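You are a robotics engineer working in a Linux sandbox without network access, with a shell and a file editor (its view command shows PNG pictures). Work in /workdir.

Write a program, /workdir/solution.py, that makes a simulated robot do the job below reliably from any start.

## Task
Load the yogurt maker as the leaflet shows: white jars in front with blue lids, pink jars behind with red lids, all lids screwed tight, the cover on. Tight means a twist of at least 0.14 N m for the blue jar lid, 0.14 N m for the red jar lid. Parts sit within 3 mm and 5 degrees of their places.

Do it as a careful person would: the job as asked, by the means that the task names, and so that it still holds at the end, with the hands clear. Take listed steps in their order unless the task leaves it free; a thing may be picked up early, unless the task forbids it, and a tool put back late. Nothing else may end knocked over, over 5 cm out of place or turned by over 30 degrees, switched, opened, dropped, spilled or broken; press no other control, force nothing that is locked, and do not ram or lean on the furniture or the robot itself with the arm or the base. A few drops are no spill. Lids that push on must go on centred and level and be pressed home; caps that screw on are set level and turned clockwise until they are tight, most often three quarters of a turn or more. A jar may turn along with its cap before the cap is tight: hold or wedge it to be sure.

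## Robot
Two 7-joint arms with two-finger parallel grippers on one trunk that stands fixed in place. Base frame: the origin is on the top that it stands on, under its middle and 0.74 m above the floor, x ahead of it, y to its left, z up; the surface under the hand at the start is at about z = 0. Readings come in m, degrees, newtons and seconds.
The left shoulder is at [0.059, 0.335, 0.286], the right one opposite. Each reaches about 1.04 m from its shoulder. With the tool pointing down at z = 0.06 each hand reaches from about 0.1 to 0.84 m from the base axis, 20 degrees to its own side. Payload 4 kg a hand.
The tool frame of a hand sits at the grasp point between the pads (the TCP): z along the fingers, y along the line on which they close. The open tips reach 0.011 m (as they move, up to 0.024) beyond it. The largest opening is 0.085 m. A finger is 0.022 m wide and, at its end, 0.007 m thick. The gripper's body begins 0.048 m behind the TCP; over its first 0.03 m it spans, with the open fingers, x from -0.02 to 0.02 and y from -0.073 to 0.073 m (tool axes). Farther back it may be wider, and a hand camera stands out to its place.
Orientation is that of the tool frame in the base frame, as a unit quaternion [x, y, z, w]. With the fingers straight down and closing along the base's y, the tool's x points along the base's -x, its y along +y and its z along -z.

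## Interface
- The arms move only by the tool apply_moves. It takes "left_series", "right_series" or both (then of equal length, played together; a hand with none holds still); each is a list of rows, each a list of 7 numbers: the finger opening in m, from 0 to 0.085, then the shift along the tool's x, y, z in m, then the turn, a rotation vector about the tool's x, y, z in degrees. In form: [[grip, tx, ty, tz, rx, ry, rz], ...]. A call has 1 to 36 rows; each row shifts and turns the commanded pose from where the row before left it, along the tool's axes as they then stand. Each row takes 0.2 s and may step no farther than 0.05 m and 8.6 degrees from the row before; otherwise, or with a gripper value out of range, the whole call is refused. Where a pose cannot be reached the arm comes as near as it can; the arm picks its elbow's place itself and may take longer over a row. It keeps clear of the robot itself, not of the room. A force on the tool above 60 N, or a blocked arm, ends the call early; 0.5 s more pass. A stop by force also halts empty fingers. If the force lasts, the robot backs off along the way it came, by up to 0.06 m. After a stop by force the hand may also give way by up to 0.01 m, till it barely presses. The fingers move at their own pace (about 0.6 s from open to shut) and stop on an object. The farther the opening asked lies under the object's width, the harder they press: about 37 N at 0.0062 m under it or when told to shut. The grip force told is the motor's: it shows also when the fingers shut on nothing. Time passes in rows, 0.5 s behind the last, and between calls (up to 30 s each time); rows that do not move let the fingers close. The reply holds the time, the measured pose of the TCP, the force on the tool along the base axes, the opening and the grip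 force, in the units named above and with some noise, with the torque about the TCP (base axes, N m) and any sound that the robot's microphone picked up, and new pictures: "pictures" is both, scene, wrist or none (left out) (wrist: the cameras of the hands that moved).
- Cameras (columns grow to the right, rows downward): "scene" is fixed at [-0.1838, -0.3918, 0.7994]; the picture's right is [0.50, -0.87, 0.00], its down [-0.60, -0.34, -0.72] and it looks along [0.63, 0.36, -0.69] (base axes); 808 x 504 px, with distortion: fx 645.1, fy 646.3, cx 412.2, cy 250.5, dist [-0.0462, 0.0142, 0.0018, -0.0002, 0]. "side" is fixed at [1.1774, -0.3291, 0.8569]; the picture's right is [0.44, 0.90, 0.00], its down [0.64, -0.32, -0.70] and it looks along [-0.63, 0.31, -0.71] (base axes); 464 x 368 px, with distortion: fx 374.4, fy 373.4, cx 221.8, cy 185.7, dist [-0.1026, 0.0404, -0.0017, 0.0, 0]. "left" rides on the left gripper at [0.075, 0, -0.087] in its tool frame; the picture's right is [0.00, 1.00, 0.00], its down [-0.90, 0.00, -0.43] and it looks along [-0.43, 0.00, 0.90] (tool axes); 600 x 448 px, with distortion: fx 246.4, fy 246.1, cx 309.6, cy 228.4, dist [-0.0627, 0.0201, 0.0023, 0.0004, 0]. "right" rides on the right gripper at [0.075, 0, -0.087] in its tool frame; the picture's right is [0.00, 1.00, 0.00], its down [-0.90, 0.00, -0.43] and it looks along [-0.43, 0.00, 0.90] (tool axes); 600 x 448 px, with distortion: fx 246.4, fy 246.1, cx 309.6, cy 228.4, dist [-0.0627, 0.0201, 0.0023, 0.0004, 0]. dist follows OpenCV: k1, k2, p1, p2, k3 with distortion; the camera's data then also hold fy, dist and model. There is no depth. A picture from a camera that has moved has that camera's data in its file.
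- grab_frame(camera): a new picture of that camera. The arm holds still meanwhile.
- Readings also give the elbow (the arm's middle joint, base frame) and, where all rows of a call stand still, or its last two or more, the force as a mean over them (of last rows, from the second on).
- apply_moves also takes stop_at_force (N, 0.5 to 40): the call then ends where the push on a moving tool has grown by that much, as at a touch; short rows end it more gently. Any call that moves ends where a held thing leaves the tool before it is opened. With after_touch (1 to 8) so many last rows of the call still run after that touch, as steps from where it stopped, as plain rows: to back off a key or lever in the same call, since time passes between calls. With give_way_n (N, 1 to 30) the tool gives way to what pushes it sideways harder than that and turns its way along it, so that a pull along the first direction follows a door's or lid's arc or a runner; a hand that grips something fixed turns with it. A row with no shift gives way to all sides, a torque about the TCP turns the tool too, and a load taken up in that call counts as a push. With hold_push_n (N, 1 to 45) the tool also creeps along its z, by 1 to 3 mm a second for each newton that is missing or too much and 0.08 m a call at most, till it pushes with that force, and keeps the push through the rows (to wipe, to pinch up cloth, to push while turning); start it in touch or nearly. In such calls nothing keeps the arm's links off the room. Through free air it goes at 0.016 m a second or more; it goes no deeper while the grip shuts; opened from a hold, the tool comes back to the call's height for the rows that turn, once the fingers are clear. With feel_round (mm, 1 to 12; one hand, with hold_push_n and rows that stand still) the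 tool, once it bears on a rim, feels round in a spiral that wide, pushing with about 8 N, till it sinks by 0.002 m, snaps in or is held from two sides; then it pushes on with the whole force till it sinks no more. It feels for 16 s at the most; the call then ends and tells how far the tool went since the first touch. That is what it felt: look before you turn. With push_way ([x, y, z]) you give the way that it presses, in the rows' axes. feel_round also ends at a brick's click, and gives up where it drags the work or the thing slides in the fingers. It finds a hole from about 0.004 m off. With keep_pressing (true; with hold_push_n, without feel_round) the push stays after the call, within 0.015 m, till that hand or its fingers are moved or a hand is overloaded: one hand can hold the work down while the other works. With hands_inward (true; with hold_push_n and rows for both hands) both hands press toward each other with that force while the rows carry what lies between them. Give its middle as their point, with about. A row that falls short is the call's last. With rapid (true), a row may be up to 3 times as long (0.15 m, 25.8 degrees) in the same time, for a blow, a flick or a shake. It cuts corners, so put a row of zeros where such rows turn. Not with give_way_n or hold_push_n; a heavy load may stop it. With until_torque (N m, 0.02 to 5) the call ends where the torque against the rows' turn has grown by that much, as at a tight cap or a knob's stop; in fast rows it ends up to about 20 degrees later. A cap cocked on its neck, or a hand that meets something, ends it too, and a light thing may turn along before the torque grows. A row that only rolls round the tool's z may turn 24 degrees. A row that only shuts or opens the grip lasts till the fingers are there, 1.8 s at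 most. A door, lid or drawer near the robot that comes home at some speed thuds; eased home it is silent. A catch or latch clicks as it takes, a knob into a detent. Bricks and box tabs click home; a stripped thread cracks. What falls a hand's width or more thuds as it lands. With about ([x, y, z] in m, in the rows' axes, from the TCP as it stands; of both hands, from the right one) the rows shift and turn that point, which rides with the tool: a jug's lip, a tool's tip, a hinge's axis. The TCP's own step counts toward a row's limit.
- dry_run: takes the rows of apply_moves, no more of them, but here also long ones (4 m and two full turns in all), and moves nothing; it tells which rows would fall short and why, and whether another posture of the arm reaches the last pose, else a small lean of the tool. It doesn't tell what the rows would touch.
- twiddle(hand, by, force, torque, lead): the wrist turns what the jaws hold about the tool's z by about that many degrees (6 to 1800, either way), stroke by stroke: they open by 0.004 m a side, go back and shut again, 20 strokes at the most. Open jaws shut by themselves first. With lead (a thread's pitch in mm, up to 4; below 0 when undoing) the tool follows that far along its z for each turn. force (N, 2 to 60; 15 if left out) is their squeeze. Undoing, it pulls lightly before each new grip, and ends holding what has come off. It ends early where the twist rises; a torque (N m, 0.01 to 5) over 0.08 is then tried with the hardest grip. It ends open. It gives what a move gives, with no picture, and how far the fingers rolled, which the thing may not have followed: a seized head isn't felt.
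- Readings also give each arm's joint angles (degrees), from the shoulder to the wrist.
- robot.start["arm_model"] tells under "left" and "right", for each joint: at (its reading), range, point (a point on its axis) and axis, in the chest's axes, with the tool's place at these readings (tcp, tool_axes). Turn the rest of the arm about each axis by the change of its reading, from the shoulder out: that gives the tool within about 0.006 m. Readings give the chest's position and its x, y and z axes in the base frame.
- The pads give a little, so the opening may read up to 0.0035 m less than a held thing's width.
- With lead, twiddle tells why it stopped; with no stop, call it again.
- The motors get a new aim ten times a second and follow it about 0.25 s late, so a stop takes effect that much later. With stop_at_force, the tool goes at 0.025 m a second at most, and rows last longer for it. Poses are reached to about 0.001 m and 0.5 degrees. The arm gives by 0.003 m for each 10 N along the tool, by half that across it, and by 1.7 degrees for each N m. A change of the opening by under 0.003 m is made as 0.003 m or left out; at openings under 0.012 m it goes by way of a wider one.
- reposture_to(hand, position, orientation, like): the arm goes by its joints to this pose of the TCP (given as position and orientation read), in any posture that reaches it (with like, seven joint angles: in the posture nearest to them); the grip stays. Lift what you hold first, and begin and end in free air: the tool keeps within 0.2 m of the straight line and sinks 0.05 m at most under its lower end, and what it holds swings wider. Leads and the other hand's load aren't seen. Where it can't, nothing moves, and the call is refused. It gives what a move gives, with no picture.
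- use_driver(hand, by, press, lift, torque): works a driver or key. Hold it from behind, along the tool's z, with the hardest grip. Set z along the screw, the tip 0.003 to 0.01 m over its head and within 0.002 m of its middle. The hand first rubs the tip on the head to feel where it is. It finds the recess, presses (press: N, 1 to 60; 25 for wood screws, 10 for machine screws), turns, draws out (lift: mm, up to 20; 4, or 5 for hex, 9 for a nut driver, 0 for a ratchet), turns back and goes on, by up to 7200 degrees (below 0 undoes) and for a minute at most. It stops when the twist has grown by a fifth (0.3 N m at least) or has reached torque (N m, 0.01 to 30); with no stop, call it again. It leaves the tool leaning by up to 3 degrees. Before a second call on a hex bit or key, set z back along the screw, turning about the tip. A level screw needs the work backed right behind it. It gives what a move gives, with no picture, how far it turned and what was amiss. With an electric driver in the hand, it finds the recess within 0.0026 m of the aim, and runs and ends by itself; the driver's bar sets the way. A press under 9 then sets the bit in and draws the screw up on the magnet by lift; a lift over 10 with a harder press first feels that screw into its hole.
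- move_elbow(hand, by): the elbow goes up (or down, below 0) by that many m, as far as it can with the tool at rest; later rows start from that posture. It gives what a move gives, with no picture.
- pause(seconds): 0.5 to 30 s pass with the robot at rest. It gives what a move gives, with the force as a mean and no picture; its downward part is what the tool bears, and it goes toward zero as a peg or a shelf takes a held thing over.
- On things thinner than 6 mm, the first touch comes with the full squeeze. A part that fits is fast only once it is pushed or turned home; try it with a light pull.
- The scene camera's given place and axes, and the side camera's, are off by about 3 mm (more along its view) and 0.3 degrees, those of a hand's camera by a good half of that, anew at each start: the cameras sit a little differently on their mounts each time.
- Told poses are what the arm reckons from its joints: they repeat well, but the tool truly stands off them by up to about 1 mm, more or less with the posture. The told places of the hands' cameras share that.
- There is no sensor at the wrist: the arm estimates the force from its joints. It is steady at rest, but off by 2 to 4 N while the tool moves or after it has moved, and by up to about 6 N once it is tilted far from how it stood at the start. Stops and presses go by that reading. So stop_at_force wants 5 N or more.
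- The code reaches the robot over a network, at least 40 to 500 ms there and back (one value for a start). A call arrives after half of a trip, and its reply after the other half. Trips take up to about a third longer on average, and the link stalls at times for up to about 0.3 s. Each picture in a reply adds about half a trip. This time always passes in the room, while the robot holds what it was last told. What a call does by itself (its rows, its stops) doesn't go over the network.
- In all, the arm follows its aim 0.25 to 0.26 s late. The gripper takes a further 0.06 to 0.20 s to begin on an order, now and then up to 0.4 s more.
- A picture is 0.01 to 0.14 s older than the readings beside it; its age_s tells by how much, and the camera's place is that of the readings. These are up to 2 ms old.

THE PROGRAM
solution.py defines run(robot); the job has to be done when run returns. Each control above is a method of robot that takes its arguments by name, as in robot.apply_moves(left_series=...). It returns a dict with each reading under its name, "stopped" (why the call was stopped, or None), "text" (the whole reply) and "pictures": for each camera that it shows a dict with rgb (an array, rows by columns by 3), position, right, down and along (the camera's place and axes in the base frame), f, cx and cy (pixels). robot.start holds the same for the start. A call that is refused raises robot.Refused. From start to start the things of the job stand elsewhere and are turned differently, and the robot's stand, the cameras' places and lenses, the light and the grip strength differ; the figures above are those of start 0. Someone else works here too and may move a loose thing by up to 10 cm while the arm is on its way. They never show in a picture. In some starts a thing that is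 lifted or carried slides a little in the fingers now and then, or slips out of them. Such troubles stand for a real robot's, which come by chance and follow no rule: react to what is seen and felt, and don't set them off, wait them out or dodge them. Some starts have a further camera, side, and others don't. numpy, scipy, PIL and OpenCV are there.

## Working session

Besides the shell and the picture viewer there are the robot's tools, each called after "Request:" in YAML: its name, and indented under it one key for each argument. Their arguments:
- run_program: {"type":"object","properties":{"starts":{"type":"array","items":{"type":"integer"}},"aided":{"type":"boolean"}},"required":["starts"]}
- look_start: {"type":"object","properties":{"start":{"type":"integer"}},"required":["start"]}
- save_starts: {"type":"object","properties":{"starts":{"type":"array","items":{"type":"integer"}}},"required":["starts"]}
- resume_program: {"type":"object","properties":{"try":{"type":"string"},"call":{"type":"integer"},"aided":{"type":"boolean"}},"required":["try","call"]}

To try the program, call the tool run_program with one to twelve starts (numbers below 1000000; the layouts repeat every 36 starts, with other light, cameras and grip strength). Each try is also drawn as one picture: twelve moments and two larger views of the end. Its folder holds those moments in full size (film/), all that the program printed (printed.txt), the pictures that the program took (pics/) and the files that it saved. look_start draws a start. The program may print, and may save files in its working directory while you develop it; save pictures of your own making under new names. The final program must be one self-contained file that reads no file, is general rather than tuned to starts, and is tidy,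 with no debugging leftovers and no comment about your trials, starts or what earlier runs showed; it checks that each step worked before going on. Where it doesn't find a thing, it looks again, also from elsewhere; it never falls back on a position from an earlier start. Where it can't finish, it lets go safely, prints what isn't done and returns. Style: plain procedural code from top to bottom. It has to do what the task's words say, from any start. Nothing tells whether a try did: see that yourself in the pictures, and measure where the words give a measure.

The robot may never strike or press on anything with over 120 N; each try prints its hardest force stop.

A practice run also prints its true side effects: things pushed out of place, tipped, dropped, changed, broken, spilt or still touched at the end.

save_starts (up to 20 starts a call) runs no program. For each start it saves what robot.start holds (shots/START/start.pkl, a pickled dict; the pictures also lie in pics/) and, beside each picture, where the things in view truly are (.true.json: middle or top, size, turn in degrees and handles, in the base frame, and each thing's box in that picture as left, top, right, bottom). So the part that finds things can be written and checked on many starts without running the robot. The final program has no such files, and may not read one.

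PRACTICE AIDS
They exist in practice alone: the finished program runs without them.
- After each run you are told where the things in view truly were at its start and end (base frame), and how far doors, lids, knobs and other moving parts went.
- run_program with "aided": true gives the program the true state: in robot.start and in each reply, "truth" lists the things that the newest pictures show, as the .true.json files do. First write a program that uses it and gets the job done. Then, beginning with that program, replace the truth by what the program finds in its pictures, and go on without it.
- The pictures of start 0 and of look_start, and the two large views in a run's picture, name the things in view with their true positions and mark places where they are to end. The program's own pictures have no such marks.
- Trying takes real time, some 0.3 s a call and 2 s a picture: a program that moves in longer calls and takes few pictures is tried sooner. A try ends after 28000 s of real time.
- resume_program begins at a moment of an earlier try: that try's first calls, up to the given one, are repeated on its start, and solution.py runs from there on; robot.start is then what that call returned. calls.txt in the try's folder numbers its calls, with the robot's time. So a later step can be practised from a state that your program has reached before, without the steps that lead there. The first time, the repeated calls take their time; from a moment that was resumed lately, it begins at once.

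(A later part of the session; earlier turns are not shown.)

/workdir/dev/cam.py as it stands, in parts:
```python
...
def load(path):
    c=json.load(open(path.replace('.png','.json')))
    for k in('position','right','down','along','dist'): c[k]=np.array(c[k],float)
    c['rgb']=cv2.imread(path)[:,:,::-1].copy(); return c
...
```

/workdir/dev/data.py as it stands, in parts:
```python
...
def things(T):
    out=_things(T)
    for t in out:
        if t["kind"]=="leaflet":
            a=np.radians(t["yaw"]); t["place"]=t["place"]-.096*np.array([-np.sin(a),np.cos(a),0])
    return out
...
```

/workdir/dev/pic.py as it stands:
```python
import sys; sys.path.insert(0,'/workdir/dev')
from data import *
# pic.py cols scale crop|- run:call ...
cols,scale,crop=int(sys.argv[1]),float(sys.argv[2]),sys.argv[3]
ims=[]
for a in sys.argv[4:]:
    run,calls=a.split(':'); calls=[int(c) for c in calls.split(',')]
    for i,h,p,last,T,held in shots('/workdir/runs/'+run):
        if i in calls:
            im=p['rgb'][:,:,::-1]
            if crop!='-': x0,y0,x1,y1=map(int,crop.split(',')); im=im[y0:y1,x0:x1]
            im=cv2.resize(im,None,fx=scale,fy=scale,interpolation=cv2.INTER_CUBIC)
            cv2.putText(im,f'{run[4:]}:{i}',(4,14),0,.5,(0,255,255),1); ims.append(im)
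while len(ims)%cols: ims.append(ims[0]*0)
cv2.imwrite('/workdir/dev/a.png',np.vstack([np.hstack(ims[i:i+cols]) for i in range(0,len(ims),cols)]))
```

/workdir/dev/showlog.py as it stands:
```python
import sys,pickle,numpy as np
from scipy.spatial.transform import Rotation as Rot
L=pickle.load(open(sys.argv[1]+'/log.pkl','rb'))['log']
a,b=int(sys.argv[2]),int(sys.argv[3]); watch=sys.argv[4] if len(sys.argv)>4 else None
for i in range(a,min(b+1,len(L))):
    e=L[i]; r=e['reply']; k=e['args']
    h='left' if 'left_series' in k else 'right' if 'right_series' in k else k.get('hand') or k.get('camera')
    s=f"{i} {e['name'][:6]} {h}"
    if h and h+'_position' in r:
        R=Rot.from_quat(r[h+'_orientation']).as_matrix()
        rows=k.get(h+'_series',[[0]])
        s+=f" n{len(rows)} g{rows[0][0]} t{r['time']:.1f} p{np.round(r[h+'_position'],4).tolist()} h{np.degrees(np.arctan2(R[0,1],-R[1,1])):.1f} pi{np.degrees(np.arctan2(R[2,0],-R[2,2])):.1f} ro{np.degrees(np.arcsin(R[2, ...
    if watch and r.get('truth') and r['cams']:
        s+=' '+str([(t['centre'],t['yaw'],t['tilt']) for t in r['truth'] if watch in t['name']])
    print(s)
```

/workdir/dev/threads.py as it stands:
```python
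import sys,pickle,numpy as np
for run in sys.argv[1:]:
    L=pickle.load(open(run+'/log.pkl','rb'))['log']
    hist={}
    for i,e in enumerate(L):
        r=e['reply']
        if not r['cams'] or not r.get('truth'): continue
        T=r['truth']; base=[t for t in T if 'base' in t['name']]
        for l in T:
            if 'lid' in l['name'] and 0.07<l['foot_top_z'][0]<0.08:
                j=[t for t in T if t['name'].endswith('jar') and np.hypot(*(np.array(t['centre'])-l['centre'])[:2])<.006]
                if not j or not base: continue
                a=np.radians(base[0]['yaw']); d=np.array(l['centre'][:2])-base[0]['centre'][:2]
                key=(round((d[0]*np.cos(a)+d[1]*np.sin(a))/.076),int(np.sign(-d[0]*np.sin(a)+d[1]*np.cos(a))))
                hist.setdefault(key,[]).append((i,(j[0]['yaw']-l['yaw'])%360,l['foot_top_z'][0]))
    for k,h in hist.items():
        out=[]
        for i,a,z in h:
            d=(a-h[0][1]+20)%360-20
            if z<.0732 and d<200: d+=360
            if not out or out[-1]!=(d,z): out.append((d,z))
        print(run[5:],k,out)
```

```bash
cd /workdir; cat > dev/t18.py <<'E'
import sys,pickle,numpy as np,glob,re
sys.path.insert(0,'dev')
for f in sorted(glob.glob('runs/0[2-9]*/log.pkl')):
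    L=pickle.load(open(f,'rb'))['log']
    out=[]
    for i,e in enumerate(L):
        for line in e['reply'].get('text','').split('\n'):
            if 'leant' in line or 'touch' in line and 'first touch' not in line and 'as was asked' not in line: out.append((i,line[:80]))
    hp=[l for e in L for l in e['reply'].get('text','').split('\n') if 'hardest' in l]
    if out or hp: print(f[5:-8],out[:4],hp[-1:] )
kinds=set()
for f in sorted(glob.glob('runs/031*/log.pkl')):
    for e in pickle.load(open(f,'rb'))['log']:
        for line in e['reply'].get('text','').split('\n'):
            kinds.add(re.sub(r'[-\d.]+','#',line)[:110])
print('\n'.join(sorted(k for k in kinds if not re.match(r'(left|right)_',k))))
E
python3 dev/t18.py; python3 - <<'E'
import json,glob,numpy as np
for s in range(36):
    for f in glob.glob(f'/workdir/shots/{s}/pics/*scene.true.json'):
        T=json.load(open(f)); T=T if isinstance(T,list) else T.get('things',T)
        for t in T:
            if 'leaflet' in t['name']:
                a=np.radians(t['yaw']); n=np.array([-np.sin(a),np.cos(a)]); p=np.array(t['centre'][:2])-.096*n
                print(s,np.round(p,3),t['yaw'],'shoulder behind %.3f'%((np.array([.059,.335])-p)@n),end=' | ')
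E
```

```text
031_start15 [(16, 'the left upper arm leant on something, up to 25 N'), (17, 'the left upper arm leant on something, up to 19 N'), (25, 'the left upper arm leant on something, up to 25 N')] []
031_start18 [(16, 'the left upper arm leant on something, up to 53 N'), (17, 'the left upper arm leant on something, up to 20 N')] ['hardest press of base, trunk or arm so far: 50 N']
chest axes: [[#, #, #], [#, #, #], [#, #, #]]
chest position: [#, #, #]
hardest press of base, trunk or arm so far: # N
left hand out of reach, approached as far as the arm can: row #
left joints allow a turn about the tool's z of: [#, #]
right hand out of reach, approached as far as the arm can: row #
right joints allow a turn about the tool's z of: [#, #]
stopped in row # (left hand): it sank and bears again, or is held from two sides; the commanded pose is now th
stopped in row # (left hand): the arm was blocked (upper arm on something outside); the commanded pose is now 
stopped in row # (left hand): the arm was blocked; the commanded pose is now the measured one
stopped in row # (left hand): the force on the tool changed by as much as was asked; the commanded pose now li
stopped in row # (left hand): the held thing left the tool; the commanded pose is now the measured one
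stopped in row # (right hand): it sank and bears again, or is held from two sides; the commanded pose is now t
stopped in row # (right hand): the force on the tool changed by as much as was asked; the commanded pose now l
stopped in row # (right hand): the held thing left the tool; the commanded pose is now the measured one
stops so far: #
taken
the left tool went since the first touch: [#, #, #]
the left upper arm leant on something, up to # N
the right tool went since the first touch: [#, #, #]
time: #
0 [0.597 0.243] 1.0 shoulder behind 0.101 | 1 [0.557 0.241] 0.0 shoulder behind 0.094 | 2 [ 0.571 -0.025] -43.0 shoulder behind -0.085 | 3 [0.618 0.224] -3.0 shoulder behind 0.081 | 4 [0.593 0.216] -4.0 shoulder behind 0.081 | 5 [0.709 0.203] 1.0 shoulder behind 0.143 | 6 [0.598 0.237] 3.0 shoulder behind 0.126 | 7 [0.563 0.198] 0.0 shoulder behind 0.137 | 8 [0.521 0.232] -1.0 shoulder behind 0.095 | 9 [0.684 0.234] 0.0 shoulder behind 0.101 | 10 [0.473 0.219] 4.0 shoulder behind 0.144 | 11 [0.638 0.227] -6.0 shoulder behind 0.047 | 12 [0.545 0.225] 2.0 shoulder behind 0.127 | 13 [0.579 0.226] -2.0 shoulder behind 0.091 | 14 [0.507 0.01 ] -53.0 shoulder behind -0.163 | 15 [0.506 0.157] 0.0 shoulder behind 0.178 | 16 [0.549 0.233] -1.0 shoulder behind 0.093 | 17 [ 0.578 -0.343] -85.0 shoulder behind -0.458 | 18 [0.452 0.163] -2.0 shoulder behind 0.158 | 19 [0.57  0.208] -3.0 shoulder behind 0.100 | 20 [0.624 0.238] -3.0 shoulder behind 0.067 | 21 [0.496 0.209] -2.0 shoulder behind 0.111 | 22 [0.445 0.231] 2.0 shoulder behind 0.117 | 23 [0.51  0.026] -39.0 shoulder behind -0.044 | 24 [0.648 0.176] -2.0 shoulder behind 0.138 | 25 [0.512 0.02 ] -42.0 shoulder behind -0.069 | 26 [0.541 0.236] 1.0 shoulder behind 0.107 | 27 [0.441 0.222] 0.0 shoulder behind 0.113 | 28 [0.584 0.221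] -3.0 shoulder behind 0.086 | 29 [ 0.518 -0.106] -90.0 shoulder behind -0.459 | 30 [ 0.547 -0.149] -91.0 shoulder behind -0.496 | 31 [0.429 0.1  ] -48.0 shoulder behind -0.117 | 32 [ 0.541 -0.057] -88.0 shoulder behind -0.468 | 33 [0.675 0.217] 0.0 shoulder behind 0.118 | 34 [ 0.585 -0.263] -89.0 shoulder behind -0.516 | 35 [0.624 0.229] 3.0 shoulder behind 0.135 | 
```

```bash
cd /workdir; python3 dev/showlog.py runs/031_start16 44 50 | cut -c1-220; python3 dev/showlog.py runs/031_start16 65 70 | cut -c1-220;  python3 dev/showlog.py runs/031_start34 312 317 | cut -c1-220; python3 dev/pic.py 3 0.7 - 031_start16:45,97,117 031_start34:312,333,350
```

```text
44 apply_ left n17 g0.076 t92.5 p[0.3263, 0.0254, 0.0951] h-52.6 pi0.1 ro-0.1 F[-2.2, -0.1, 2.7] T[0.07, -0.4, 0.34] w0.0764 {'stop_at_force': 6} 
45 grab_f left
46 apply_ left n10 g0.076 t95.2 p[0.3263, 0.0262, 0.0563] h-52.6 pi0.1 ro-0.1 F[-1.0, -1.2, 2.0] T[0.18, -0.34, 0.39] w0.0764 {'stop_at_force': 6} 
47 apply_ left n2 g0.0 t97.2 p[0.3262, 0.026, 0.0567] h-52.2 pi0.2 ro-0.2 F[-0.3, -0.4, 2.7] T[0.27, -0.19, 0.34] w0.0541  
48 apply_ left n6 g0.0 t98.4 p[0.3267, 0.0267, 0.1212] h-52.2 pi0.1 ro0.5 F[-0.9, -0.9, -1.3] T[0.19, -0.32, 0.29] w0.0281  stopped in row 4 (left hand): the held thing left the tool; the comman
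49 apply_ left n2 g0.0 t99.4 p[0.3265, 0.0263, 0.1602] h-52.3 pi0.1 ro-0.1 F[-1.5, -0.5, 0.4] T[0.27, -0.32, 0.25] w0.0  
50 apply_ left n7 g0.0 t102.1 p[0.3006, 0.0796, 0.3989] h-44.9 pi-0.3 ro-0.0 F[-1.1, 1.3, 1.0] T[-0.19, -0.35, 0.33] w0.0  
65 grab_f left
66 apply_ left n10 g0.076 t131.2 p[0.3251, 0.027, 0.0555] h-52.8 pi0.2 ro0.2 F[-1.8, -0.1, 2.8] T[0.16, -0.19, 0.17] w0.0764 {'stop_at_force': 6} 
67 apply_ left n2 g0.0 t133.2 p[0.3252, 0.0269, 0.0558] h-52.5 pi0.3 ro0.1 F[0.0, 1.3, 1.9] T[-0.13, -0.09, 0.27] w0.0536  
68 apply_ left n6 g0.0 t134.7 p[0.326, 0.026, 0.143] h-52.3 pi0.1 ro0.1 F[-0.1, 0.8, 0.6] T[-0.12, -0.1, 0.27] w0.0  stopped in row 6 (left hand): the held thing left the tool; the comman
69 apply_ left n1 g0.0 t136.3 p[0.3258, 0.025, 0.1579] h-52.3 pi0.1 ro-0.1 F[0.9, 0.7, 0.8] T[-0.09, -0.05, 0.3] w0.0  
70 apply_ left n7 g0.0 t138.3 p[0.2995, 0.0807, 0.4018] h-45.1 pi0.0 ro0.0 F[-0.8, -0.2, -0.4] T[0.15, -0.33, 0.21] w0.0  
312 grab_f right
313 apply_ right n10 g0.076 t711.8 p[0.3136, -0.0454, 0.055] h52.7 pi-0.1 ro0.1 F[-0.5, 0.1, -0.3] T[-0.22, -0.06, 0.13] w0.0763 {'stop_at_force': 6} 
314 apply_ right n2 g0.0 t713.4 p[0.3135, -0.0452, 0.056] h52.7 pi-0.1 ro0.2 F[-1.8, -0.1, 1.5] T[-0.22, -0.19, 0.02] w0.0536  
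315 apply_ right n6 g0.0 t715.4 p[0.3146, -0.0452, 0.1508] h52.6 pi-0.1 ro-0.2 F[-1.4, 0.1, -1.5] T[-0.33, -0.27, 0.0] w0.0  stopped in row 6 (right hand): the held thing left the tool; the comma
316 apply_ right n1 g0.0 t717.2 p[0.3135, -0.0444, 0.1592] h52.6 pi-0.1 ro-0.2 F[-0.2, -0.4, -2.0] T[-0.21, -0.08, 0.08] w0.0  
317 apply_ right n8 g0.0 t719.6 p[0.3188, -0.2506, 0.3998] h10.0 pi0.1 ro-0.1 F[-0.4, 0.7, -1.8] T[-0.42, -0.14, 0.13] w0.0  
```

View /workdir/dev/a.png

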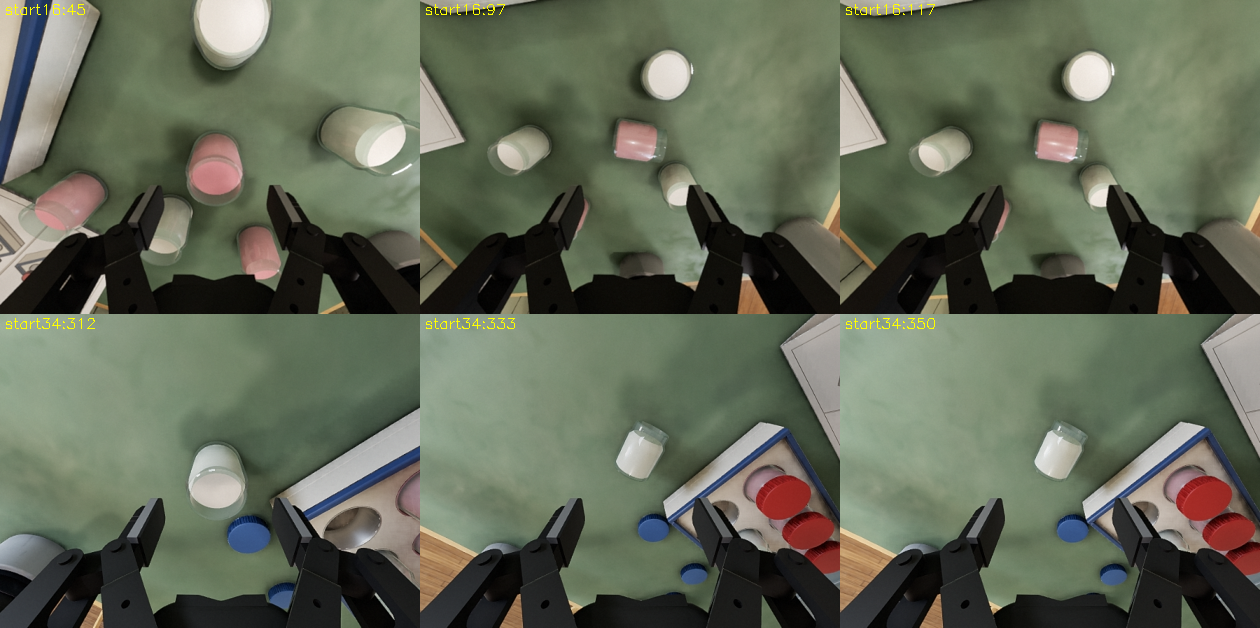

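```bash
cd /workdir; cat > dev/drops.py <<'E'
import sys,pickle,numpy as np,glob
sys.path.insert(0,'dev')
from data import *
for f in sorted(sum([glob.glob(f'runs/{p}*/log.pkl') for p in sys.argv[1:]],[])):
    L=pickle.load(open(f,'rb'))['log']
    for i,e in enumerate(L):
        r=e['reply']
        if e['held'] and 'held thing left' in (r.get('stopped') or '') and not (L[i-1]['held'] and 'held thing left' in (L[i-1]['reply'].get('stopped') or '')):
            h='left' if 'left_series' in e['args'] else 'right'
            kind=e['held']['kind']; p=np.array(r[h+'_position'])
            before=[x for x in L[:i] if x['reply'].get('truth') and x['reply']['cams']]
            seen={}
            out=None
            for x in L[i+1:i+16]:
                if x['reply'].get('truth') and x['reply']['cams']:
                    c=[t for t in things(x['reply']['truth']) if t['kind']==kind]
                    known=[t['place'] for t in L[i]['things'] if t['kind']==kind]
                    known=sorted(known,key=lambda q:np.linalg.norm(q-p))[1:]
                    c=[t for t in c if all(np.linalg.norm(t['place'][:2]-q[:2])>.01 for q in known)]
                    if c: out=c[0]
            print(f[5:-8],i,kind,'z%.3f'%p[2],'->',out and (np.round(out['place']-p*[1,1,0],3).tolist(),out['tilt']))
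E
python3 dev/drops.py 01 02 03; python3 dev/pic.py 3 3 250,130,390,260 031_start16:97,117 031_start34:333,350,367,384
```

```text
Traceback (most recent call last):
  File "/workdir/dev/drops.py", line 17, in <module>
    known=[t['place'] for t in L[i]['things'] if t['kind']==kind]
                               ~~~~^^^^^^^^^^
KeyError: 'things'
```

View /workdir/dev/a.png

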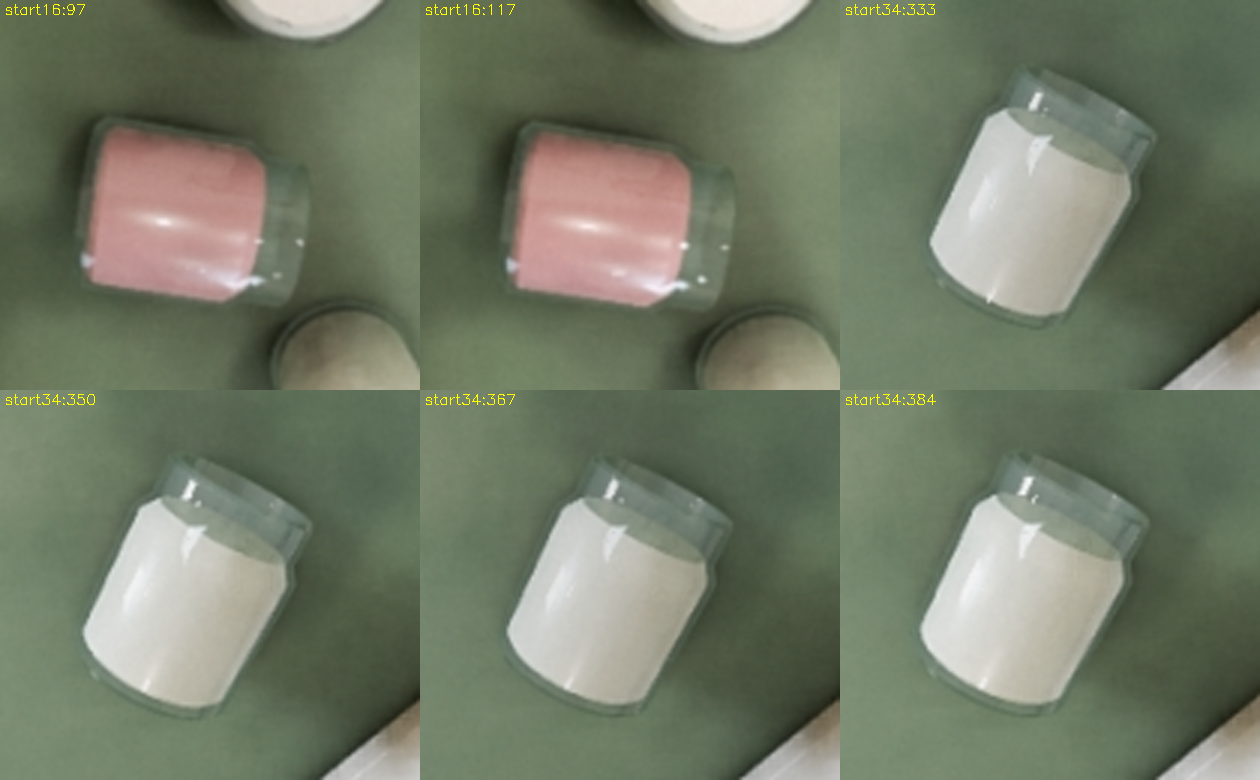

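```bash
cd /workdir; sed -i "s/if e\['held'\] and 'held/if 'things' in e and e['held'] and 'held/" dev/drops.py; python3 dev/drops.py 01 02 03; cat runs/02[4-9]*/events.txt runs/03*/events.txt | awk '/confirm (pink|white) jar True/{print $7}' | sort | uniq -c | head -12 | tr '\n' ' '; echo;  cat runs/02[4-9]*/events.txt runs/03*/events.txt | awk '/confirm (red|blue) lid True/{print $7}' | sort | uniq -c | head -12 | tr '\n' ' '; cat dev/mock.py; cat src/force.py; cat dev/t15.py
```

```text
021_start2 45 pink jar z0.122 -> ([0.004, -0.002, 0.0], 0)
024_start29 181 red lid z0.131 -> ([0.002, -0.057, 0.0], 180)
024_start30 88 red lid z0.131 -> None
024_start32 111 red lid z0.117 -> ([-0.044, -0.006, 0.0], 0)
031_start13 221 red lid z0.130 -> ([0.046, -0.03, 0.0], 0)
031_start16 48 pink jar z0.121 -> ([-0.001, -0.001, 0.0], 0)
031_start16 68 pink jar z0.143 -> ([-0.017, -0.058, -0.011], 90)
031_start34 315 white jar z0.151 -> ([0.062, 0.022, -0.008], 90)
      1 q0.45       1 q0.50       3 q0.53       3 q0.55       5 q0.57       5 q0.60       9 q0.62       4 q0.65       6 q0.68       7 q0.70       9 q0.72       6 q0.75 
      1 q0.47       3 q0.50       1 q0.52       5 q0.53       2 q0.55       1 q0.56       4 q0.57       2 q0.58       1 q0.59       4 q0.60       6 q0.62       6 q0.65 """Kinematic stand-in for the robot: checks the planning on all layouts (optionally with things moved)."""
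import sys,pickle,time,io,contextlib,types,copy,os; sys.path.insert(0,'/workdir/dev')
os.environ['OMP_NUM_THREADS']='1'; os.environ['OPENBLAS_NUM_THREADS']='1'
import numpy as np
from scipy.spatial.transform import Rotation as Rot
from survey import truth
from data import things
sol=types.ModuleType('s'); exec(compile(''.join(open('/workdir/src/'+f).read() for f in ['a_head.py','b_motion.py','c_see.py','c_survey.py','d_job.py']),'all','exec'),sol.__dict__)
S=sol.S
def pose_of(p,R): return np.r_[p,sol.heading_of(R),np.degrees(np.arctan2(R[2,0],-R[2,2]))]
class Mock:
    class Refused(Exception): pass
    def __init__(s,n,seed):
        s.start=pickle.load(open(f'/workdir/shots/{n}/start.pkl','rb')); s.T=things(truth(n)); s.seed=seed
        s.q={h:np.array(s.start[h+'_joint angles']) for h in sol.HANDS}; s.g={h:.085 for h in sol.HANDS}; s.t=0; s.calls=0; s.pics=0; s.rep=0; s.el=0; s.roll=0; s.width=.054; s.notes=[]; s.push=0
    def read(s,stopped=None):
        r=dict(stopped=stopped,time=round(s.t,1),text='')
        for h in sol.HANDS:
            pts,ax,R=sol.forward(h,s.q[h]); r[h+'_position']=pts[-1]; r[h+'_orientation']=Rot.from_matrix(R).as_quat(); r[h+'_joint angles']=np.round(s.q[h],1).tolist()
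            r[h+'_grip_width']=s.g[h] or s.width; r[h+'_wrist_force']=[0,0,0]; r[h+'_torque']=[0,0,.2*s.push]; r[h+'_elbow']=np.round(pts[3],3)
        return r
    def apply_moves(s,left_series=None,right_series=None,**k):
        s.calls+=1; s.push='hold_push_n' in k
        for h,rows in(('left',left_series),('right',right_series)):
            if not rows: continue
            assert 1<=len(rows)<=36
            pts,ax,R=sol.forward(h,s.q[h]); p=pts[-1]
            for row in rows:
                row=np.array(row); s.g[h]=row[0]
                assert np.linalg.norm(row[1:4])<=.05 and (np.linalg.norm(row[4:])<=8.6 or (not row[1:6].any() and abs(row[6])<=24)),row
                p=p+R@row[1:4]; R=R@Rot.from_rotvec(row[4:],degrees=True).as_matrix(); stop=None
                floor=.0775-min(s.roll,450)/450*.005+.014+sol.tip_reach(row[0])
                if 'stop_at_force' in k and row[0] in(.036,0) and not S['held'] and .09<p[2]<floor: p[2]=floor; stop='touch'
                s.q[h]=sol.track(h,s.q[h],pose_of(p,R)[None])[0]
                pts=sol.forward(h,s.q[h])[0]
                if sol.joint_room(h,s.q[h])<0 or np.linalg.norm(pts[-1]-p)>.003: s.notes.append('LIMIT %s %s %s'%(h,np.round(s.q[h]),np.round(p,3)))
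                s.t+=max(.2,np.linalg.norm(row[1:4])/.025*('stop_at_force' in k))
                if 'hold_push_n' in k: s.roll+=row[6]
                if stop: s.t+=.8; return s.read(stop)
        s.t+=.8; return s.read()
    def reposture_to(s,hand,position,orientation,like):
        pose=pose_of(position,Rot.from_quat(orientation).as_matrix())
        s.q[hand]=sol.track(hand,np.array(like),np.array([pose,pose]))[-1]; s.t+=2; s.rep+=1; s.calls+=1; return s.read()
    def move_elbow(s,hand,by):
        pose=sol.pose_now(hand); up=sol.elbow_up(hand,pose); s.el+=1; s.calls+=1; s.t+=2
        for _ in range(30):
            hinges=sol.forward(hand,np.array([s.q[hand],up]))[1][:,3]
            if hinges[0]@hinges[1]>np.cos(np.radians(24)): break
            s.q[hand]=sol.track(hand,s.q[hand]+.1*(up-s.q[hand]),np.array([pose,pose]))[-1]
        return s.read()
def look(hand): S['robot'].pics+=1; return {}
def search(views):
    m=S['robot']
    if not S['things']:
        S['things']=m.T; S['base']=sol.found('base')[0]
        if m.seed:
            rng=np.random.default_rng(m.seed)
            for t in m.T:
                if sol.shape_of(t) in('jar','lid') and rng.random()<.5:
                    for _ in range(20):
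                        a=rng.uniform(0,6.3); p=t['place']+rng.uniform(.04,.1)*np.array([np.cos(a),np.sin(a),0])
                        if min(sol.distances(p+[0,0,.01],r) for r in sol.standing_prisms([t]))>.047: t['place']=p; break
    elif not os.environ.get('FLIP'): m.notes.append('resurvey')
    return []
def bare(views):
    P=np.dstack([*sol.GRID,0*sol.GRID[0]])[::13,::13].reshape(-1,3); lf=sol.found('leaflet')[0]; y=(P-lf['place'])@sol.spin(lf['yaw'])[:,1]
    P=P[(y>-.55)&(y<-.1)&(P[:,0]>0)&(P[:,0]<.9)&(P[:,1]>-.6)&(P[:,1]<.35)]
    d=np.min([sol.distances(P+[0,0,.01],r) for r in sol.standing_prisms()],0)
    return [p for p in P[d>.05] if sol.has_room(p)]
sol.bare_places=bare
sol.look=look; sol.search=search; sol.confirm=lambda *a:True; sol.fit=lambda *a,**k:1.0; sol.read_wall=lambda v,side:-side
_travel=sol.travel; _pick=sol.pick; _choose=sol.choose_grasp
def travel(hand,goal):
    ok=_travel(hand,goal)
    if not ok: S['robot'].notes.append('no way %s %s->%s'%(hand,np.round(sol.pose_now(hand),2),np.round(goal,2)))
    if not ok and os.environ.get('WHY'): why(hand,goal)
    return ok
def why(hand,goal):
    s=sol; P=lambda *a:print(*a,file=sys.stderr)
    P('WHY',hand,'from',np.round(s.pose_now(hand),3),np.round(s.joints_now(hand)),'to',np.round(goal,3),np.round(s.elbow_up(hand,goal)))
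    for k,w in enumerate(s.ways(hand,goal)):
        if k not in (0,1,2,3,8,10,16): continue
        q=np.vstack([s.joints_now(hand),s.track(hand,s.joints_now(hand),w)]); room=s.joint_room(hand,q); ob=s.obstacles(hand)
        near=s.gaps(hand,q,np.vstack([s.pose_now(hand),w]),S['opening'][hand],ob); bad=near-np.minimum(.004,near[0]-.002); i,j=np.unravel_index(bad.argmin(),bad.shape)
        c=s.forward(hand,q)[0]; e=(c[:,3]-c[:,1])@s.spin(s.found('leaflet')[0]['yaw'])[:,1]
        P('   ',k,'reach %.3f'%np.linalg.norm(s.wrist_offset(hand,w),axis=1).max(),'room %.0f@%d/%d'%(room.min(),room.argmin(),len(w)),np.round(q[room.argmin()]),'end',np.round(q[-1]),'elbow %.3f..%.3f max %.3f'%(e[0],e[-1],e.max()),'gap %.3f@%d ob%d'%(near[i,j],i,j),np.round(ob[j][:3],2))
def pick(hand,thing,heading,pitch,*a):
    m=S['robot']; m.width=sol.GRIPS[sol.shape_of(thing)]['width']; m.plans.append('%s%d:%.0f'%(hand[0],pitch,m.costs.get(id(thing),0))); return _pick(hand,thing,heading,pitch,*a)
def choose(thing,*a):
    r=_choose(thing,*a); S['robot'].costs[id(thing)]=r[0]; return r
_screw=sol.run_down
def screw(*a): S['robot'].roll=0; return _screw(*a)
sol.run_down=screw
def upturned(v,t):
    t['n']=t.get('n',0)+1
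    return bool(os.environ.get('FLIP')) and t['n']==1
sol.is_upturned=upturned
_spot=sol.turning_spot
def spot(lid):
    t=time.time(); r=_spot(lid); S['robot'].plans.append('<%s %.0fs>'%(r[0] and '%.2f,%.2f,%s%d'%(*r[0]['place'][:2],r[1][0],r[2]),time.time()-t)); return r
sol.turning_spot=spot
sol.travel=travel; sol.pick=pick; sol.choose_grasp=choose
def one(a):
    n,seed=a; m=Mock(n,seed); m.plans=[]; m.costs={}; t=time.time(); out=io.StringIO()
    with contextlib.redirect_stdout(out): sol.run(m)
    return ' '.join(map(str,[n,'cpu %.0f sim %.0f calls %d pics %d rep %d el %d'%(time.time()-t,m.t,m.calls,m.pics,m.rep,m.el),' '.join(m.plans),m.notes[:3] or '',out.getvalue().strip()]))
if __name__=='__main__':
    from multiprocessing import Pool
    seed=int(os.environ.get('SEED',0)); starts=[int(a) for a in sys.argv[1:]] or range(36)
    for o in Pool(2).imap(one,[(n,seed and seed*100+n) for n in starts]): print(o,flush=True)


# ---- development: turn the first lid of each colour upside down, so that it has to be turned back
_seen = set()
_is_upturned = is_upturned


def is_upturned(view, lid):
    first = (id(S["robot"]), lid["kind"]) not in _seen
    _seen.add((id(S["robot"]), lid["kind"]))
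    return _is_upturned(view, lid) or first
import sys; sys.path.insert(0,'/workdir/dev')
from vis import *
ims=[]
for run in sys.argv[1:]:
    run='/workdir/runs/'+run; T=begin(run); V=[v for v in views(run,8) if v['i']>0][:6]
    pts=np.dstack([*s.GRID,np.zeros(s.GRID[0].shape)]); tot=0;w=.05
    for v in V:
        px=s.project(v,pts); d=np.linalg.norm(pts-v['position'],axis=2); seen=s.sample(v['free'],px)*v['position'][2]/d**3
        tot=tot+seen[...,None]*cv2.remap(np.float32(v['rgb']),px,None,1); w=w+seen
    im=np.uint8(tot/w[...,None]); S['base']=dict(yaw=0.); s.search(V)
    for p in s.bare_places(V): cv2.circle(im,(int((p[1]+.8)/.003),int((p[0]+.1)/.003)),2,(255,255,0),-1)
    ims.append(im[::-1,::-1].copy())
sheet(ims,4)
```

```bash
cd /workdir; grep -E " turn |TIGHT" runs/031_start31/events.txt | head -36 | cut -c1-100; python3 dev/threads.py runs/031_start31 runs/031_start25 runs/031_start6 | cut -c1-200; cat dev/vis.py; cat src/probe3.py
```

```text
[105 t231] turn left 240 16 touch 0.0769 twist -0.06 [-2.4, 3.3, 15.1] 0.0337
[112 t253] turn left 240 16 touch 0.0742 twist 0.06 [-3.3, 4.1, 16.3] 0.0333
[119 t275] turn left 240 16 touch 0.0721 twist 0.18 [-7.1, 3.1, 17.6] 0.0333
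[132 t302] turn left 30 44 touch 0.0712 twist 0.17 [-11.1, 8.1, 43.2] 0.0
[138 t312] turn left 30 44 touch 0.0711 twist 0.21 [-8.9, 5.7, 43.5] 0.0
[144 t321] turn left 30 44 touch 0.0713 twist -0.07 [-9.1, 7.2, 43.4] 0.0
[150 t331] turn left 30 44 touch 0.0712 twist 0.13 [-7.4, 5.9, 42.7] 0.0
[156 t340] turn left 30 44 touch 0.0712 twist 0.21 [-8.8, 7.2, 42.6] 0.0
[162 t350] turn left 30 44 touch 0.0710 twist -0.04 [-9.1, 6.9, 41.3] 0.0
[168 t361] turn left 30 44 touch 0.0711 twist 0.27 [-8.9, 6.1, 42.3] 0.0
[174 t370] turn left 30 44 touch 0.0710 twist 0.07 [-10.0, 7.8, 43.4] 0.0
[180 t379] turn left 30 44 touch 0.0710 twist 0.13 [-8.7, 6.6, 43.1] 0.0
[186 t389] turn left 30 44 touch 0.0710 twist 0.14 [-8.9, 6.9, 43.0] 0.0
[187 t390] TIGHT 0.12
[216 t451] turn right 240 16 touch 0.0778 twist 0.12 [-3.0, -0.2, 16.1] 0.0364
[222 t471] turn right 240 16 touch 0.0751 twist -0.10 [-0.8, -3.6, 14.0] 0.0367
[228 t492] turn right 240 16 touch 0.0730 twist 0.07 [-0.4, -1.9, 16.3] 0.0323
[240 t518] turn right 30 44 touch 0.0725 twist 0.02 [-6.5, -6.2, 41.2] 0.0
[246 t528] turn right 30 44 touch 0.0722 twist -0.07 [-4.0, -7.2, 44.5] 0.0
[252 t537] turn right 30 44 touch 0.0721 twist 0.25 [-4.4, -6.9, 43.9] 0.0
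[258 t546] turn right 30 44 touch 0.0723 twist 0.24 [-6.0, -7.0, 42.7] 0.0
[264 t556] turn right 30 44 touch 0.0723 twist 0.20 [-5.1, -7.2, 44.6] 0.0
[270 t565] turn right 30 44 touch 0.0722 twist 0.27 [-4.8, -5.1, 42.5] 0.0
[271 t566] TIGHT 0.15
[298 t619] turn right 240 16 touch 0.0778 twist -0.18 [0.2, 0.2, 14.7] 0.0364
[304 t639] turn right 240 16 touch 0.0752 twist 0.17 [-0.4, -1.1, 14.7] 0.036
[310 t660] turn right 240 16 touch 0.0733 twist 0.02 [0.1, -2.2, 15.4] 0.0364
[322 t686] turn right 30 44 touch 0.0725 twist 0.26 [-6.9, -8.0, 42.6] 0.0
[328 t695] turn right 30 44 touch 0.0722 twist 0.22 [-6.4, -6.8, 45.1] 0.0
[334 t704] turn right 30 44 touch 0.0723 twist 0.22 [-5.1, -7.6, 41.3] 0.0
[335 t705] TIGHT 0.23
[410 t866] turn left 240 16 touch 0.0768 twist -0.19 [-3.1, 1.7, 16.8] 0.0364
[416 t886] turn left 240 16 touch 0.0740 twist 0.11 [-5.0, 1.0, 17.0] 0.0364
[422 t907] turn left 240 16 touch 0.0719 twist 0.05 [-3.6, 0.6, 16.9] 0.0367
[434 t933] turn left 30 44 touch 0.0712 twist 0.07 [-8.6, 8.0, 43.6] 0.0
[440 t942] turn left 30 44 touch 0.0711 twist 0.09 [-10.2, 8.1, 43.6] 0.0
031_start31 (1, 1) [(0.0, 0.077), (450.0, 0.072)]
031_start31 (0, 1) [(0.0, 0.077), (450.0, 0.072)]
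031_start31 (-1, 1) [(0.0, 0.077), (449.0, 0.072)]
031_start31 (1, -1) [(0.0, 0.077), (447.0, 0.072), (446.0, 0.072)]
031_start31 (0, -1) [(0.0, 0.077), (450.0, 0.072)]
031_start31 (-1, -1) [(0.0, 0.077), (450.0, 0.072)]
031_start25 (1, 1) [(0.0, 0.077), (450.0, 0.072)]
031_start25 (0, 1) [(0.0, 0.077), (450.0, 0.072)]
031_start25 (-1, 1) [(0.0, 0.077), (450.0, 0.072)]
031_start25 (1, -1) [(0.0, 0.077), (451.0, 0.072)]
031_start25 (0, -1) [(0.0, 0.077), (448.0, 0.072)]
031_start25 (-1, -1) [(0.0, 0.077), (451.0, 0.072)]
031_start6 (1, 1) [(0.0, 0.077), (444.0, 0.072)]
031_start6 (0, 1) [(0.0, 0.077), (446.0, 0.072)]
031_start6 (-1, 1) [(0.0, 0.077), (449.0, 0.072)]
031_start6 (1, -1) [(0.0, 0.077), (448.0, 0.072)]
031_start6 (0, -1) [(0.0, 0.077), (450.0, 0.072), (449.0, 0.072)]
031_start6 (-1, -1) [(0.0, 0.077), (450.0, 0.072)]
import sys; sys.path.insert(0,'/workdir/dev')
from data import *
import types,time
s=types.ModuleType('s')
exec(compile(''.join(open('/workdir/src/'+f).read() for f in ['a_head.py','b_motion.py','c_see.py']+[f for f in ['c_survey.py'] if os.path.exists('/workdir/src/'+f)]),'all','exec'),s.__dict__)
S=s.S
np.set_printoptions(precision=2,suppress=True,linewidth=200)
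def begin(run):
    st=start(run); S.clear()
    S.update(reading=st,things=[],held=None,leaflet=None,base=None,arms={h:s.read_arm(st,h) for h in s.HANDS},mount={h:np.zeros(6) for h in s.HANDS},opening={h:.085 for h in s.HANDS})
    return things(st['truth'])
def views(run,upto=999):
    out=[]
    for n,(i,h,p,last,T,held) in enumerate(shots(run)):
        if n>=upto: break
        S['reading']=last; v=s.make_view(h,p); v.update(i=i,T=T,held=held,last=last); out.append(v)
    return out
def draw(v,things,reach=.002,scale=2,crop=None):
    im=cv2.resize(v['rgb'],None,fx=scale,fy=scale,interpolation=cv2.INTER_CUBIC)
    for t in things:
        P,R,M=s.find_edges(v,s.free_mask(v,t),t,reach)
        for uv,m in zip(s.project(v,P),M):
            cv2.circle(im,tuple(np.int32(np.rint((uv+.5)*scale-.5)).tolist()),1,(255,0,255) if np.isnan(m) else (0,255,0) if abs(m)<1.5 else (255,255,0),-1)
    if crop: im=im[crop[1]*scale:crop[3]*scale,crop[0]*scale:crop[2]*scale]
    return im.copy()
def sheet(ims,cols,out='/workdir/dev/a.png'):
    ims=list(ims)
    while len(ims)%cols: ims.append(ims[0]*0)
    cv2.imwrite(out,np.vstack([np.hstack(ims[i:i+cols]) for i in range(0,len(ims),cols)])[:,:,::-1])


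def run(robot):
    S.clear()
    S.update(robot=robot, reading=robot.start, things=[], held=None, working=None,
             opening={hand: 0.036 for hand in HANDS}, lag={hand: np.zeros(6) for hand in HANDS})
    hand = min(HANDS, key=lambda h: robot.start[h + "_position"][2])
    middle = pose_now(hand); middle[4] = 0
    def jar():
        T = robot.grab_frame(camera=hand)["truth"]
        return np.array([min([t for t in T if t["name"].endswith(n)], key=lambda t: np.hypot(*(middle[:2] - t["centre"][:2])))["yaw"] for n in ("jar", "lid")])
    middle[2] = 0.0125 + 0.077 + 0.014 + tip_reach(0.036)
    straight(hand, middle)
    for label, opening, push, n in (("air", 0, 0, 10), ("run", 0, 44, 14), ("mix", 0, 44, 3), ("tight", 0, 44, 14), ("air", 0, 0, 10), ("wide29", 0.036, 29, 8), ("wide36", 0.03, 36, 8)):
        set_opening(hand, opening)
        a = jar(); out = []
        for k in range(n):
            straight(hand, middle)
            straight(hand, middle + [0, 0, 0, 15, 0])
            lower(hand, middle + [0, 0, -0.026 if push else -0.008, 15, 0])
            pre = S["reading"][hand + "_torque"][2]
            opt = dict(hold_push_n=push) if push else {}
            play(hand, np.vstack([np.zeros((4, 6)), np.tile([0, 0, 0, 0, 0, 7.5], (4, 1))]), **opt); r = S["reading"]
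            out.append([pre, r[hand + "_torque"][2], r[hand + "_grip_width"] * 1e3, middle[3] + 15 - pose_now(hand)[3]])
            rise_to(hand, middle[2])
        b = jar(); out = np.array(out)
        print(label, ((a - b + 30) % 360 - 30).tolist(), np.round(out.mean(0), 2).tolist(), np.round(out.std(0)[:2], 2))
```

```bash
cd /workdir; cat > dev/t19.py <<'E'
import sys,pickle,numpy as np,glob
rows=[]
for f in sorted(sum([glob.glob(f'runs/{p}*/log.pkl') for p in sys.argv[1:]],[])):
    L=pickle.load(open(f,'rb'))['log']; cur=[]; last=-99; lids=[]
    for i,e in enumerate(L):
        k=e['args']
        if k.get('hold_push_n')==44:
            h='left' if 'left_series' in k else 'right'
            if i-last>12: lids.append([]); 
            last=i
            lids[-1].append((L[i-1]['reply'][h+'_torque'][2],e['reply'][h+'_torque'][2],h=='left'))
    if not lids: continue
    for l in lids: rows.append((f[5:-8],np.array(l)))
    a=np.vstack([l for l in lids]); print(f[5:-8],len(a),'pre %.2f post %.2f diff %.2f'%(a[:,0].mean(),a[:,1].mean(),(a[:,1]-a[:,0]).mean()),' '.join('%s%.2f/%.2f'%('LR'[int(1-l[0][2])],*np.array(l)[:,:2].mean(0)) for l in lids))
A=np.array([l[:3] for _,l in rows]); d=A[...,1]-A[...,0]
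for name,x in(('pre',A[...,0]),('post',A[...,1]),('diff',d)):
    w=x.var(1,ddof=1).mean(); print(name,'mean %.3f within sd %.3f between sd %.3f'%(x.mean(),w**.5,max(0,x.mean(1).var(ddof=1)-w/3)**.5))
print('corr within',np.corrcoef((A[...,0]-A[...,0].mean(1,keepdims=True)).ravel(),(A[...,1]-A[...,1].mean(1,keepdims=True)).ravel())[0,1])
print('by stroke',d.mean(0),'left',d[A[:,0,2]==1].mean(),'right',d[A[:,0,2]==0].mean())
later=np.concatenate([l[3:,1]-l[3:,0] for _,l in rows]); print('later',len(later),later.mean(),later.std())
E
python3 dev/t19.py 027 031
```

```text
027_start1 18 pre 0.04 post 0.31 diff 0.27 L0.01/0.32 R0.05/0.32 R0.08/0.25 L0.03/0.36 L0.04/0.29 R0.00/0.29
027_start12 20 pre 0.17 post 0.36 diff 0.19 L0.20/0.35 R0.10/0.28 R0.15/0.36 L0.16/0.35 R0.20/0.44 R0.19/0.41
027_start14 20 pre 0.08 post 0.27 diff 0.19 R0.09/0.30 R0.06/0.21 L0.03/0.22 R0.10/0.33 L-0.04/0.18 R0.22/0.37
027_start30 20 pre 0.02 post 0.22 diff 0.20 R0.02/0.26 R0.00/0.18 R-0.02/0.22 R0.04/0.23 L0.04/0.20 R-0.00/0.22
031_start11 26 pre -0.00 post 0.18 diff 0.18 L0.05/0.21 R-0.01/0.14 R0.01/0.19 L-0.03/0.20 R0.03/0.24 R-0.06/0.21
031_start13 19 pre 0.09 post 0.30 diff 0.21 L0.07/0.31 L0.07/0.25 R0.06/0.33 R0.13/0.30 R0.05/0.23 R0.18/0.37
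031_start18 18 pre 0.13 post 0.34 diff 0.21 L0.21/0.38 L0.10/0.34 R0.04/0.31 L0.13/0.35 L0.20/0.39 R0.08/0.28
031_start25 25 pre 0.06 post 0.22 diff 0.16 R0.05/0.20 R0.09/0.21 L-0.01/0.25 R0.01/0.15 L0.03/0.24 L0.09/0.27
031_start31 35 pre 0.09 post 0.23 diff 0.15 L0.07/0.19 R0.06/0.22 R0.04/0.28 L0.12/0.23 L0.08/0.27 L0.12/0.30
031_start33 21 pre 0.08 post 0.26 diff 0.19 L0.06/0.21 L0.04/0.19 R0.12/0.36 L0.08/0.27 R0.13/0.33 R0.05/0.28
031_start34 9 pre 0.01 post 0.24 diff 0.23 R0.02/0.22 R-0.00/0.23 R0.01/0.28
031_start5 20 pre 0.06 post 0.24 diff 0.19 L0.03/0.21 L0.03/0.23 R0.07/0.27 L0.02/0.24 L0.08/0.23 R0.11/0.29
031_start6 26 pre 0.05 post 0.22 diff 0.17 R0.08/0.27 R0.10/0.23 R0.03/0.27 L-0.02/0.12 L-0.01/0.19 R0.02/0.21
031_start9 22 pre 0.02 post 0.20 diff 0.18 L0.10/0.28 L0.12/0.29 R-0.02/0.12 L0.09/0.33 R-0.11/0.09 R-0.07/0.14
pre mean 0.066 within sd 0.068 between sd 0.059
post mean 0.254 within sd 0.075 between sd 0.063
diff mean 0.188 within sd 0.098 between sd 0.025
corr within 0.06468330712556787
by stroke [0.18851852 0.18320988 0.19345679] left 0.18123809523809528 right 0.19384057971014493
later 56 0.1907142857142857 0.11687687573524821
```

```bash
cd /workdir; for r in 025_start12 026_start12 028_start12 029_start14 030_start12; do echo $r; cat runs/$r/printed.txt | cut -c1-150 | head -12; done
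```

```text
025_start12
0.0 29 jar/lid turned [5.0, 5.0] diff,post,Fz,w,sink,side [ 0.11  0.31 28.79  0.    0.63  3.67] sd [0.08 0.  ] z 0.1104
0.0 40 jar/lid turned [338.0, 338.0] diff,post,Fz,w,sink,side [ 0.19  0.36 39.79  0.    0.59  2.96] sd [0.08 0.  ] z 0.1104
0.014 29 jar/lid turned [47.0, 46.0] diff,post,Fz,w,sink,side [ 0.21  0.32 28.24 13.66  0.74  4.09] sd [0.13 1.24] z 0.1107
0.014 40 jar/lid turned [318.0, 318.0] diff,post,Fz,w,sink,side [ 0.2   0.32 39.76 10.74  0.97  4.12] sd [0.14 3.64] z 0.1106
0.022 29 jar/lid turned [136.0, 137.0] diff,post,Fz,w,sink,side [ 0.05  0.24 27.71 21.2   0.81  4.74] sd [0.09 2.4 ] z 0.1103
0.022 38 jar/lid turned [-1.0, -2.0] diff,post,Fz,w,sink,side [ 0.13  0.27 35.86 24.46  1.91  8.94] sd [0.16 8.21] z 0.1105
0.029 29 jar/lid turned [157.0, 157.0] diff,post,Fz,w,sink,side [ 0.04  0.17 27.59 32.69  2.04  5.77] sd [0.15 6.54] z 0.11
0.036 22 jar/lid turned [257.0, 256.0] diff,post,Fz,w,sink,side [-0.04  0.18 21.67 35.14  0.7   3.4 ] sd [0.08 3.96] z 0.1092
0.036 29 jar/lid turned [188.0, 189.0] diff,post,Fz,w,sink,side [-0.06  0.14 27.4  39.83  2.04  5.92] sd [0.13 3.75] z 0.1092
026_start12
0.0 0 0 [0.0, 0.0] pre,post,Fz,w,side,stop,turn [0.21, 0.17, 0.24, 0.0, 0.44, 0.0, 30.05] sd [0.09 0.08 0.  ]
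0.0 44 0 [-79.0, -79.0] pre,post,Fz,w,side,stop,turn [0.08, 0.36, 42.69, 0.0, 1.91, 0.0, 29.53] sd [0.06 0.08 0.  ]
0.014 44 0 [-68.0, -67.0] pre,post,Fz,w,side,stop,turn [0.13, 0.27, 42.39, 14.91, 3.87, 0.0, 29.94] sd [0.08 0.15 8.75]
0.018 40 0 [-38.0, -38.0] pre,post,Fz,w,side,stop,turn [0.15, 0.22, 39.61, 18.43, 4.85, 0.0, 31.59] sd [0.08 0.14 4.44]
0.014 36 0 [11.0, 11.0] pre,post,Fz,w,side,stop,turn [0.13, 0.23, 35.11, 12.71, 4.2, 0.0, 30.29] sd [0.1  0.16 2.76]
0.014 0 0.14 [0.0, 0.0] pre,post,Fz,w,side,stop,turn [0.19, 0.09, 0.43, 14.0, 0.52, 0.0, 30.06] sd [0.06 0.11 0.  ]
0.014 0 0.22 [0.0, 0.0] pre,post,Fz,w,side,stop,turn [0.16, 0.08, -0.44, 14.0, 0.42, 0.0, 30.05] sd [0.08 0.05 0.  ]
0.014 42 0.22 [-1.0, -1.0] pre,post,Fz,w,side,stop,turn [0.18, 0.1, 2.19, 8.6, 1.37, 1.0, 4.07] sd [0.04 0.11 4.07]
0.014 42 0.32 [-5.0, -5.0] pre,post,Fz,w,side,stop,turn [0.11, 0.18, 13.15, 10.7, 3.1, 0.75, 15.5] sd [0.05 0.07 2.34]
0.014 42 0.45 [-7.0, -7.0] pre,post,Fz,w,side,stop,turn [0.08, 0.28, 32.06, 14.1, 3.64, 0.25, 25.57] sd [0.06 0.15 3.62]
0.036 29 0.22 [98.0, 98.0] pre,post,Fz,w,side,stop,turn [0.21, 0.18, 10.2, 37.35, 3.57, 0.62, 16.92] sd [0.08 0.09 5.61]
0.036 29 0.32 [137.0, 137.0] pre,post,Fz,w,side,stop,turn [0.16, 0.24, 17.58, 40.3, 4.38, 0.38, 24.66] sd [0.09 0.13 5.83]
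028_start12
[([0.238, -0.225, 0.027], 90)]
[([0.274, -0.23, 0.007], 180)]
[([0.274, -0.23, 0.007], 180)]
[([0.279, -0.238, 0.007], 180)]
029_start14
air [0.0, 0.0] [0.03, -0.02, 0.0, 30.1] [0.1  0.08]
run [-17.0, 317.0] [0.05, 0.02, 0.0, 29.9] [0.06 0.1 ]
mix [-5.0, 73.0] [0.16, 0.04, 0.0, 29.85] [0.03 0.01]
tight [6.0, 32.0] [0.04, 0.24, 0.0, 29.49] [0.09 0.08]
air [0.0, -1.0] [0.08, -0.03, 0.0, 30.08] [0.12 0.1 ]
wide29 [194.0, 194.0] [0.06, 0.25, 34.1, 29.62] [0.09 0.1 ]
wide36 [186.0, 187.0] [0.08, 0.33, 27.75, 29.31] [0.06 0.11]
030_start12
air [0.0, 0.0] [0.23, 0.17, 0.0, 30.07] [0.06 0.06]
run [-20.0, 189.0] [0.16, 0.1, 0.0, 29.86] [0.09 0.08]
mix [-5.0, 47.0] [0.2, 0.19, 0.0, 29.73] [0.15 0.02]
tight [328.0, 158.0] [0.19, 0.22, 0.0, 29.75] [0.1  0.11]
air [0.0, -1.0] [0.2, 0.17, 0.0, 29.99] [0.09 0.12]
wide29 [170.0, 170.0] [0.11, 0.13, 37.5, 29.78] [0.05 0.06]
wide36 [113.0, 113.0] [0.21, 0.22, 34.8, 29.79] [0.09 0.11]
```

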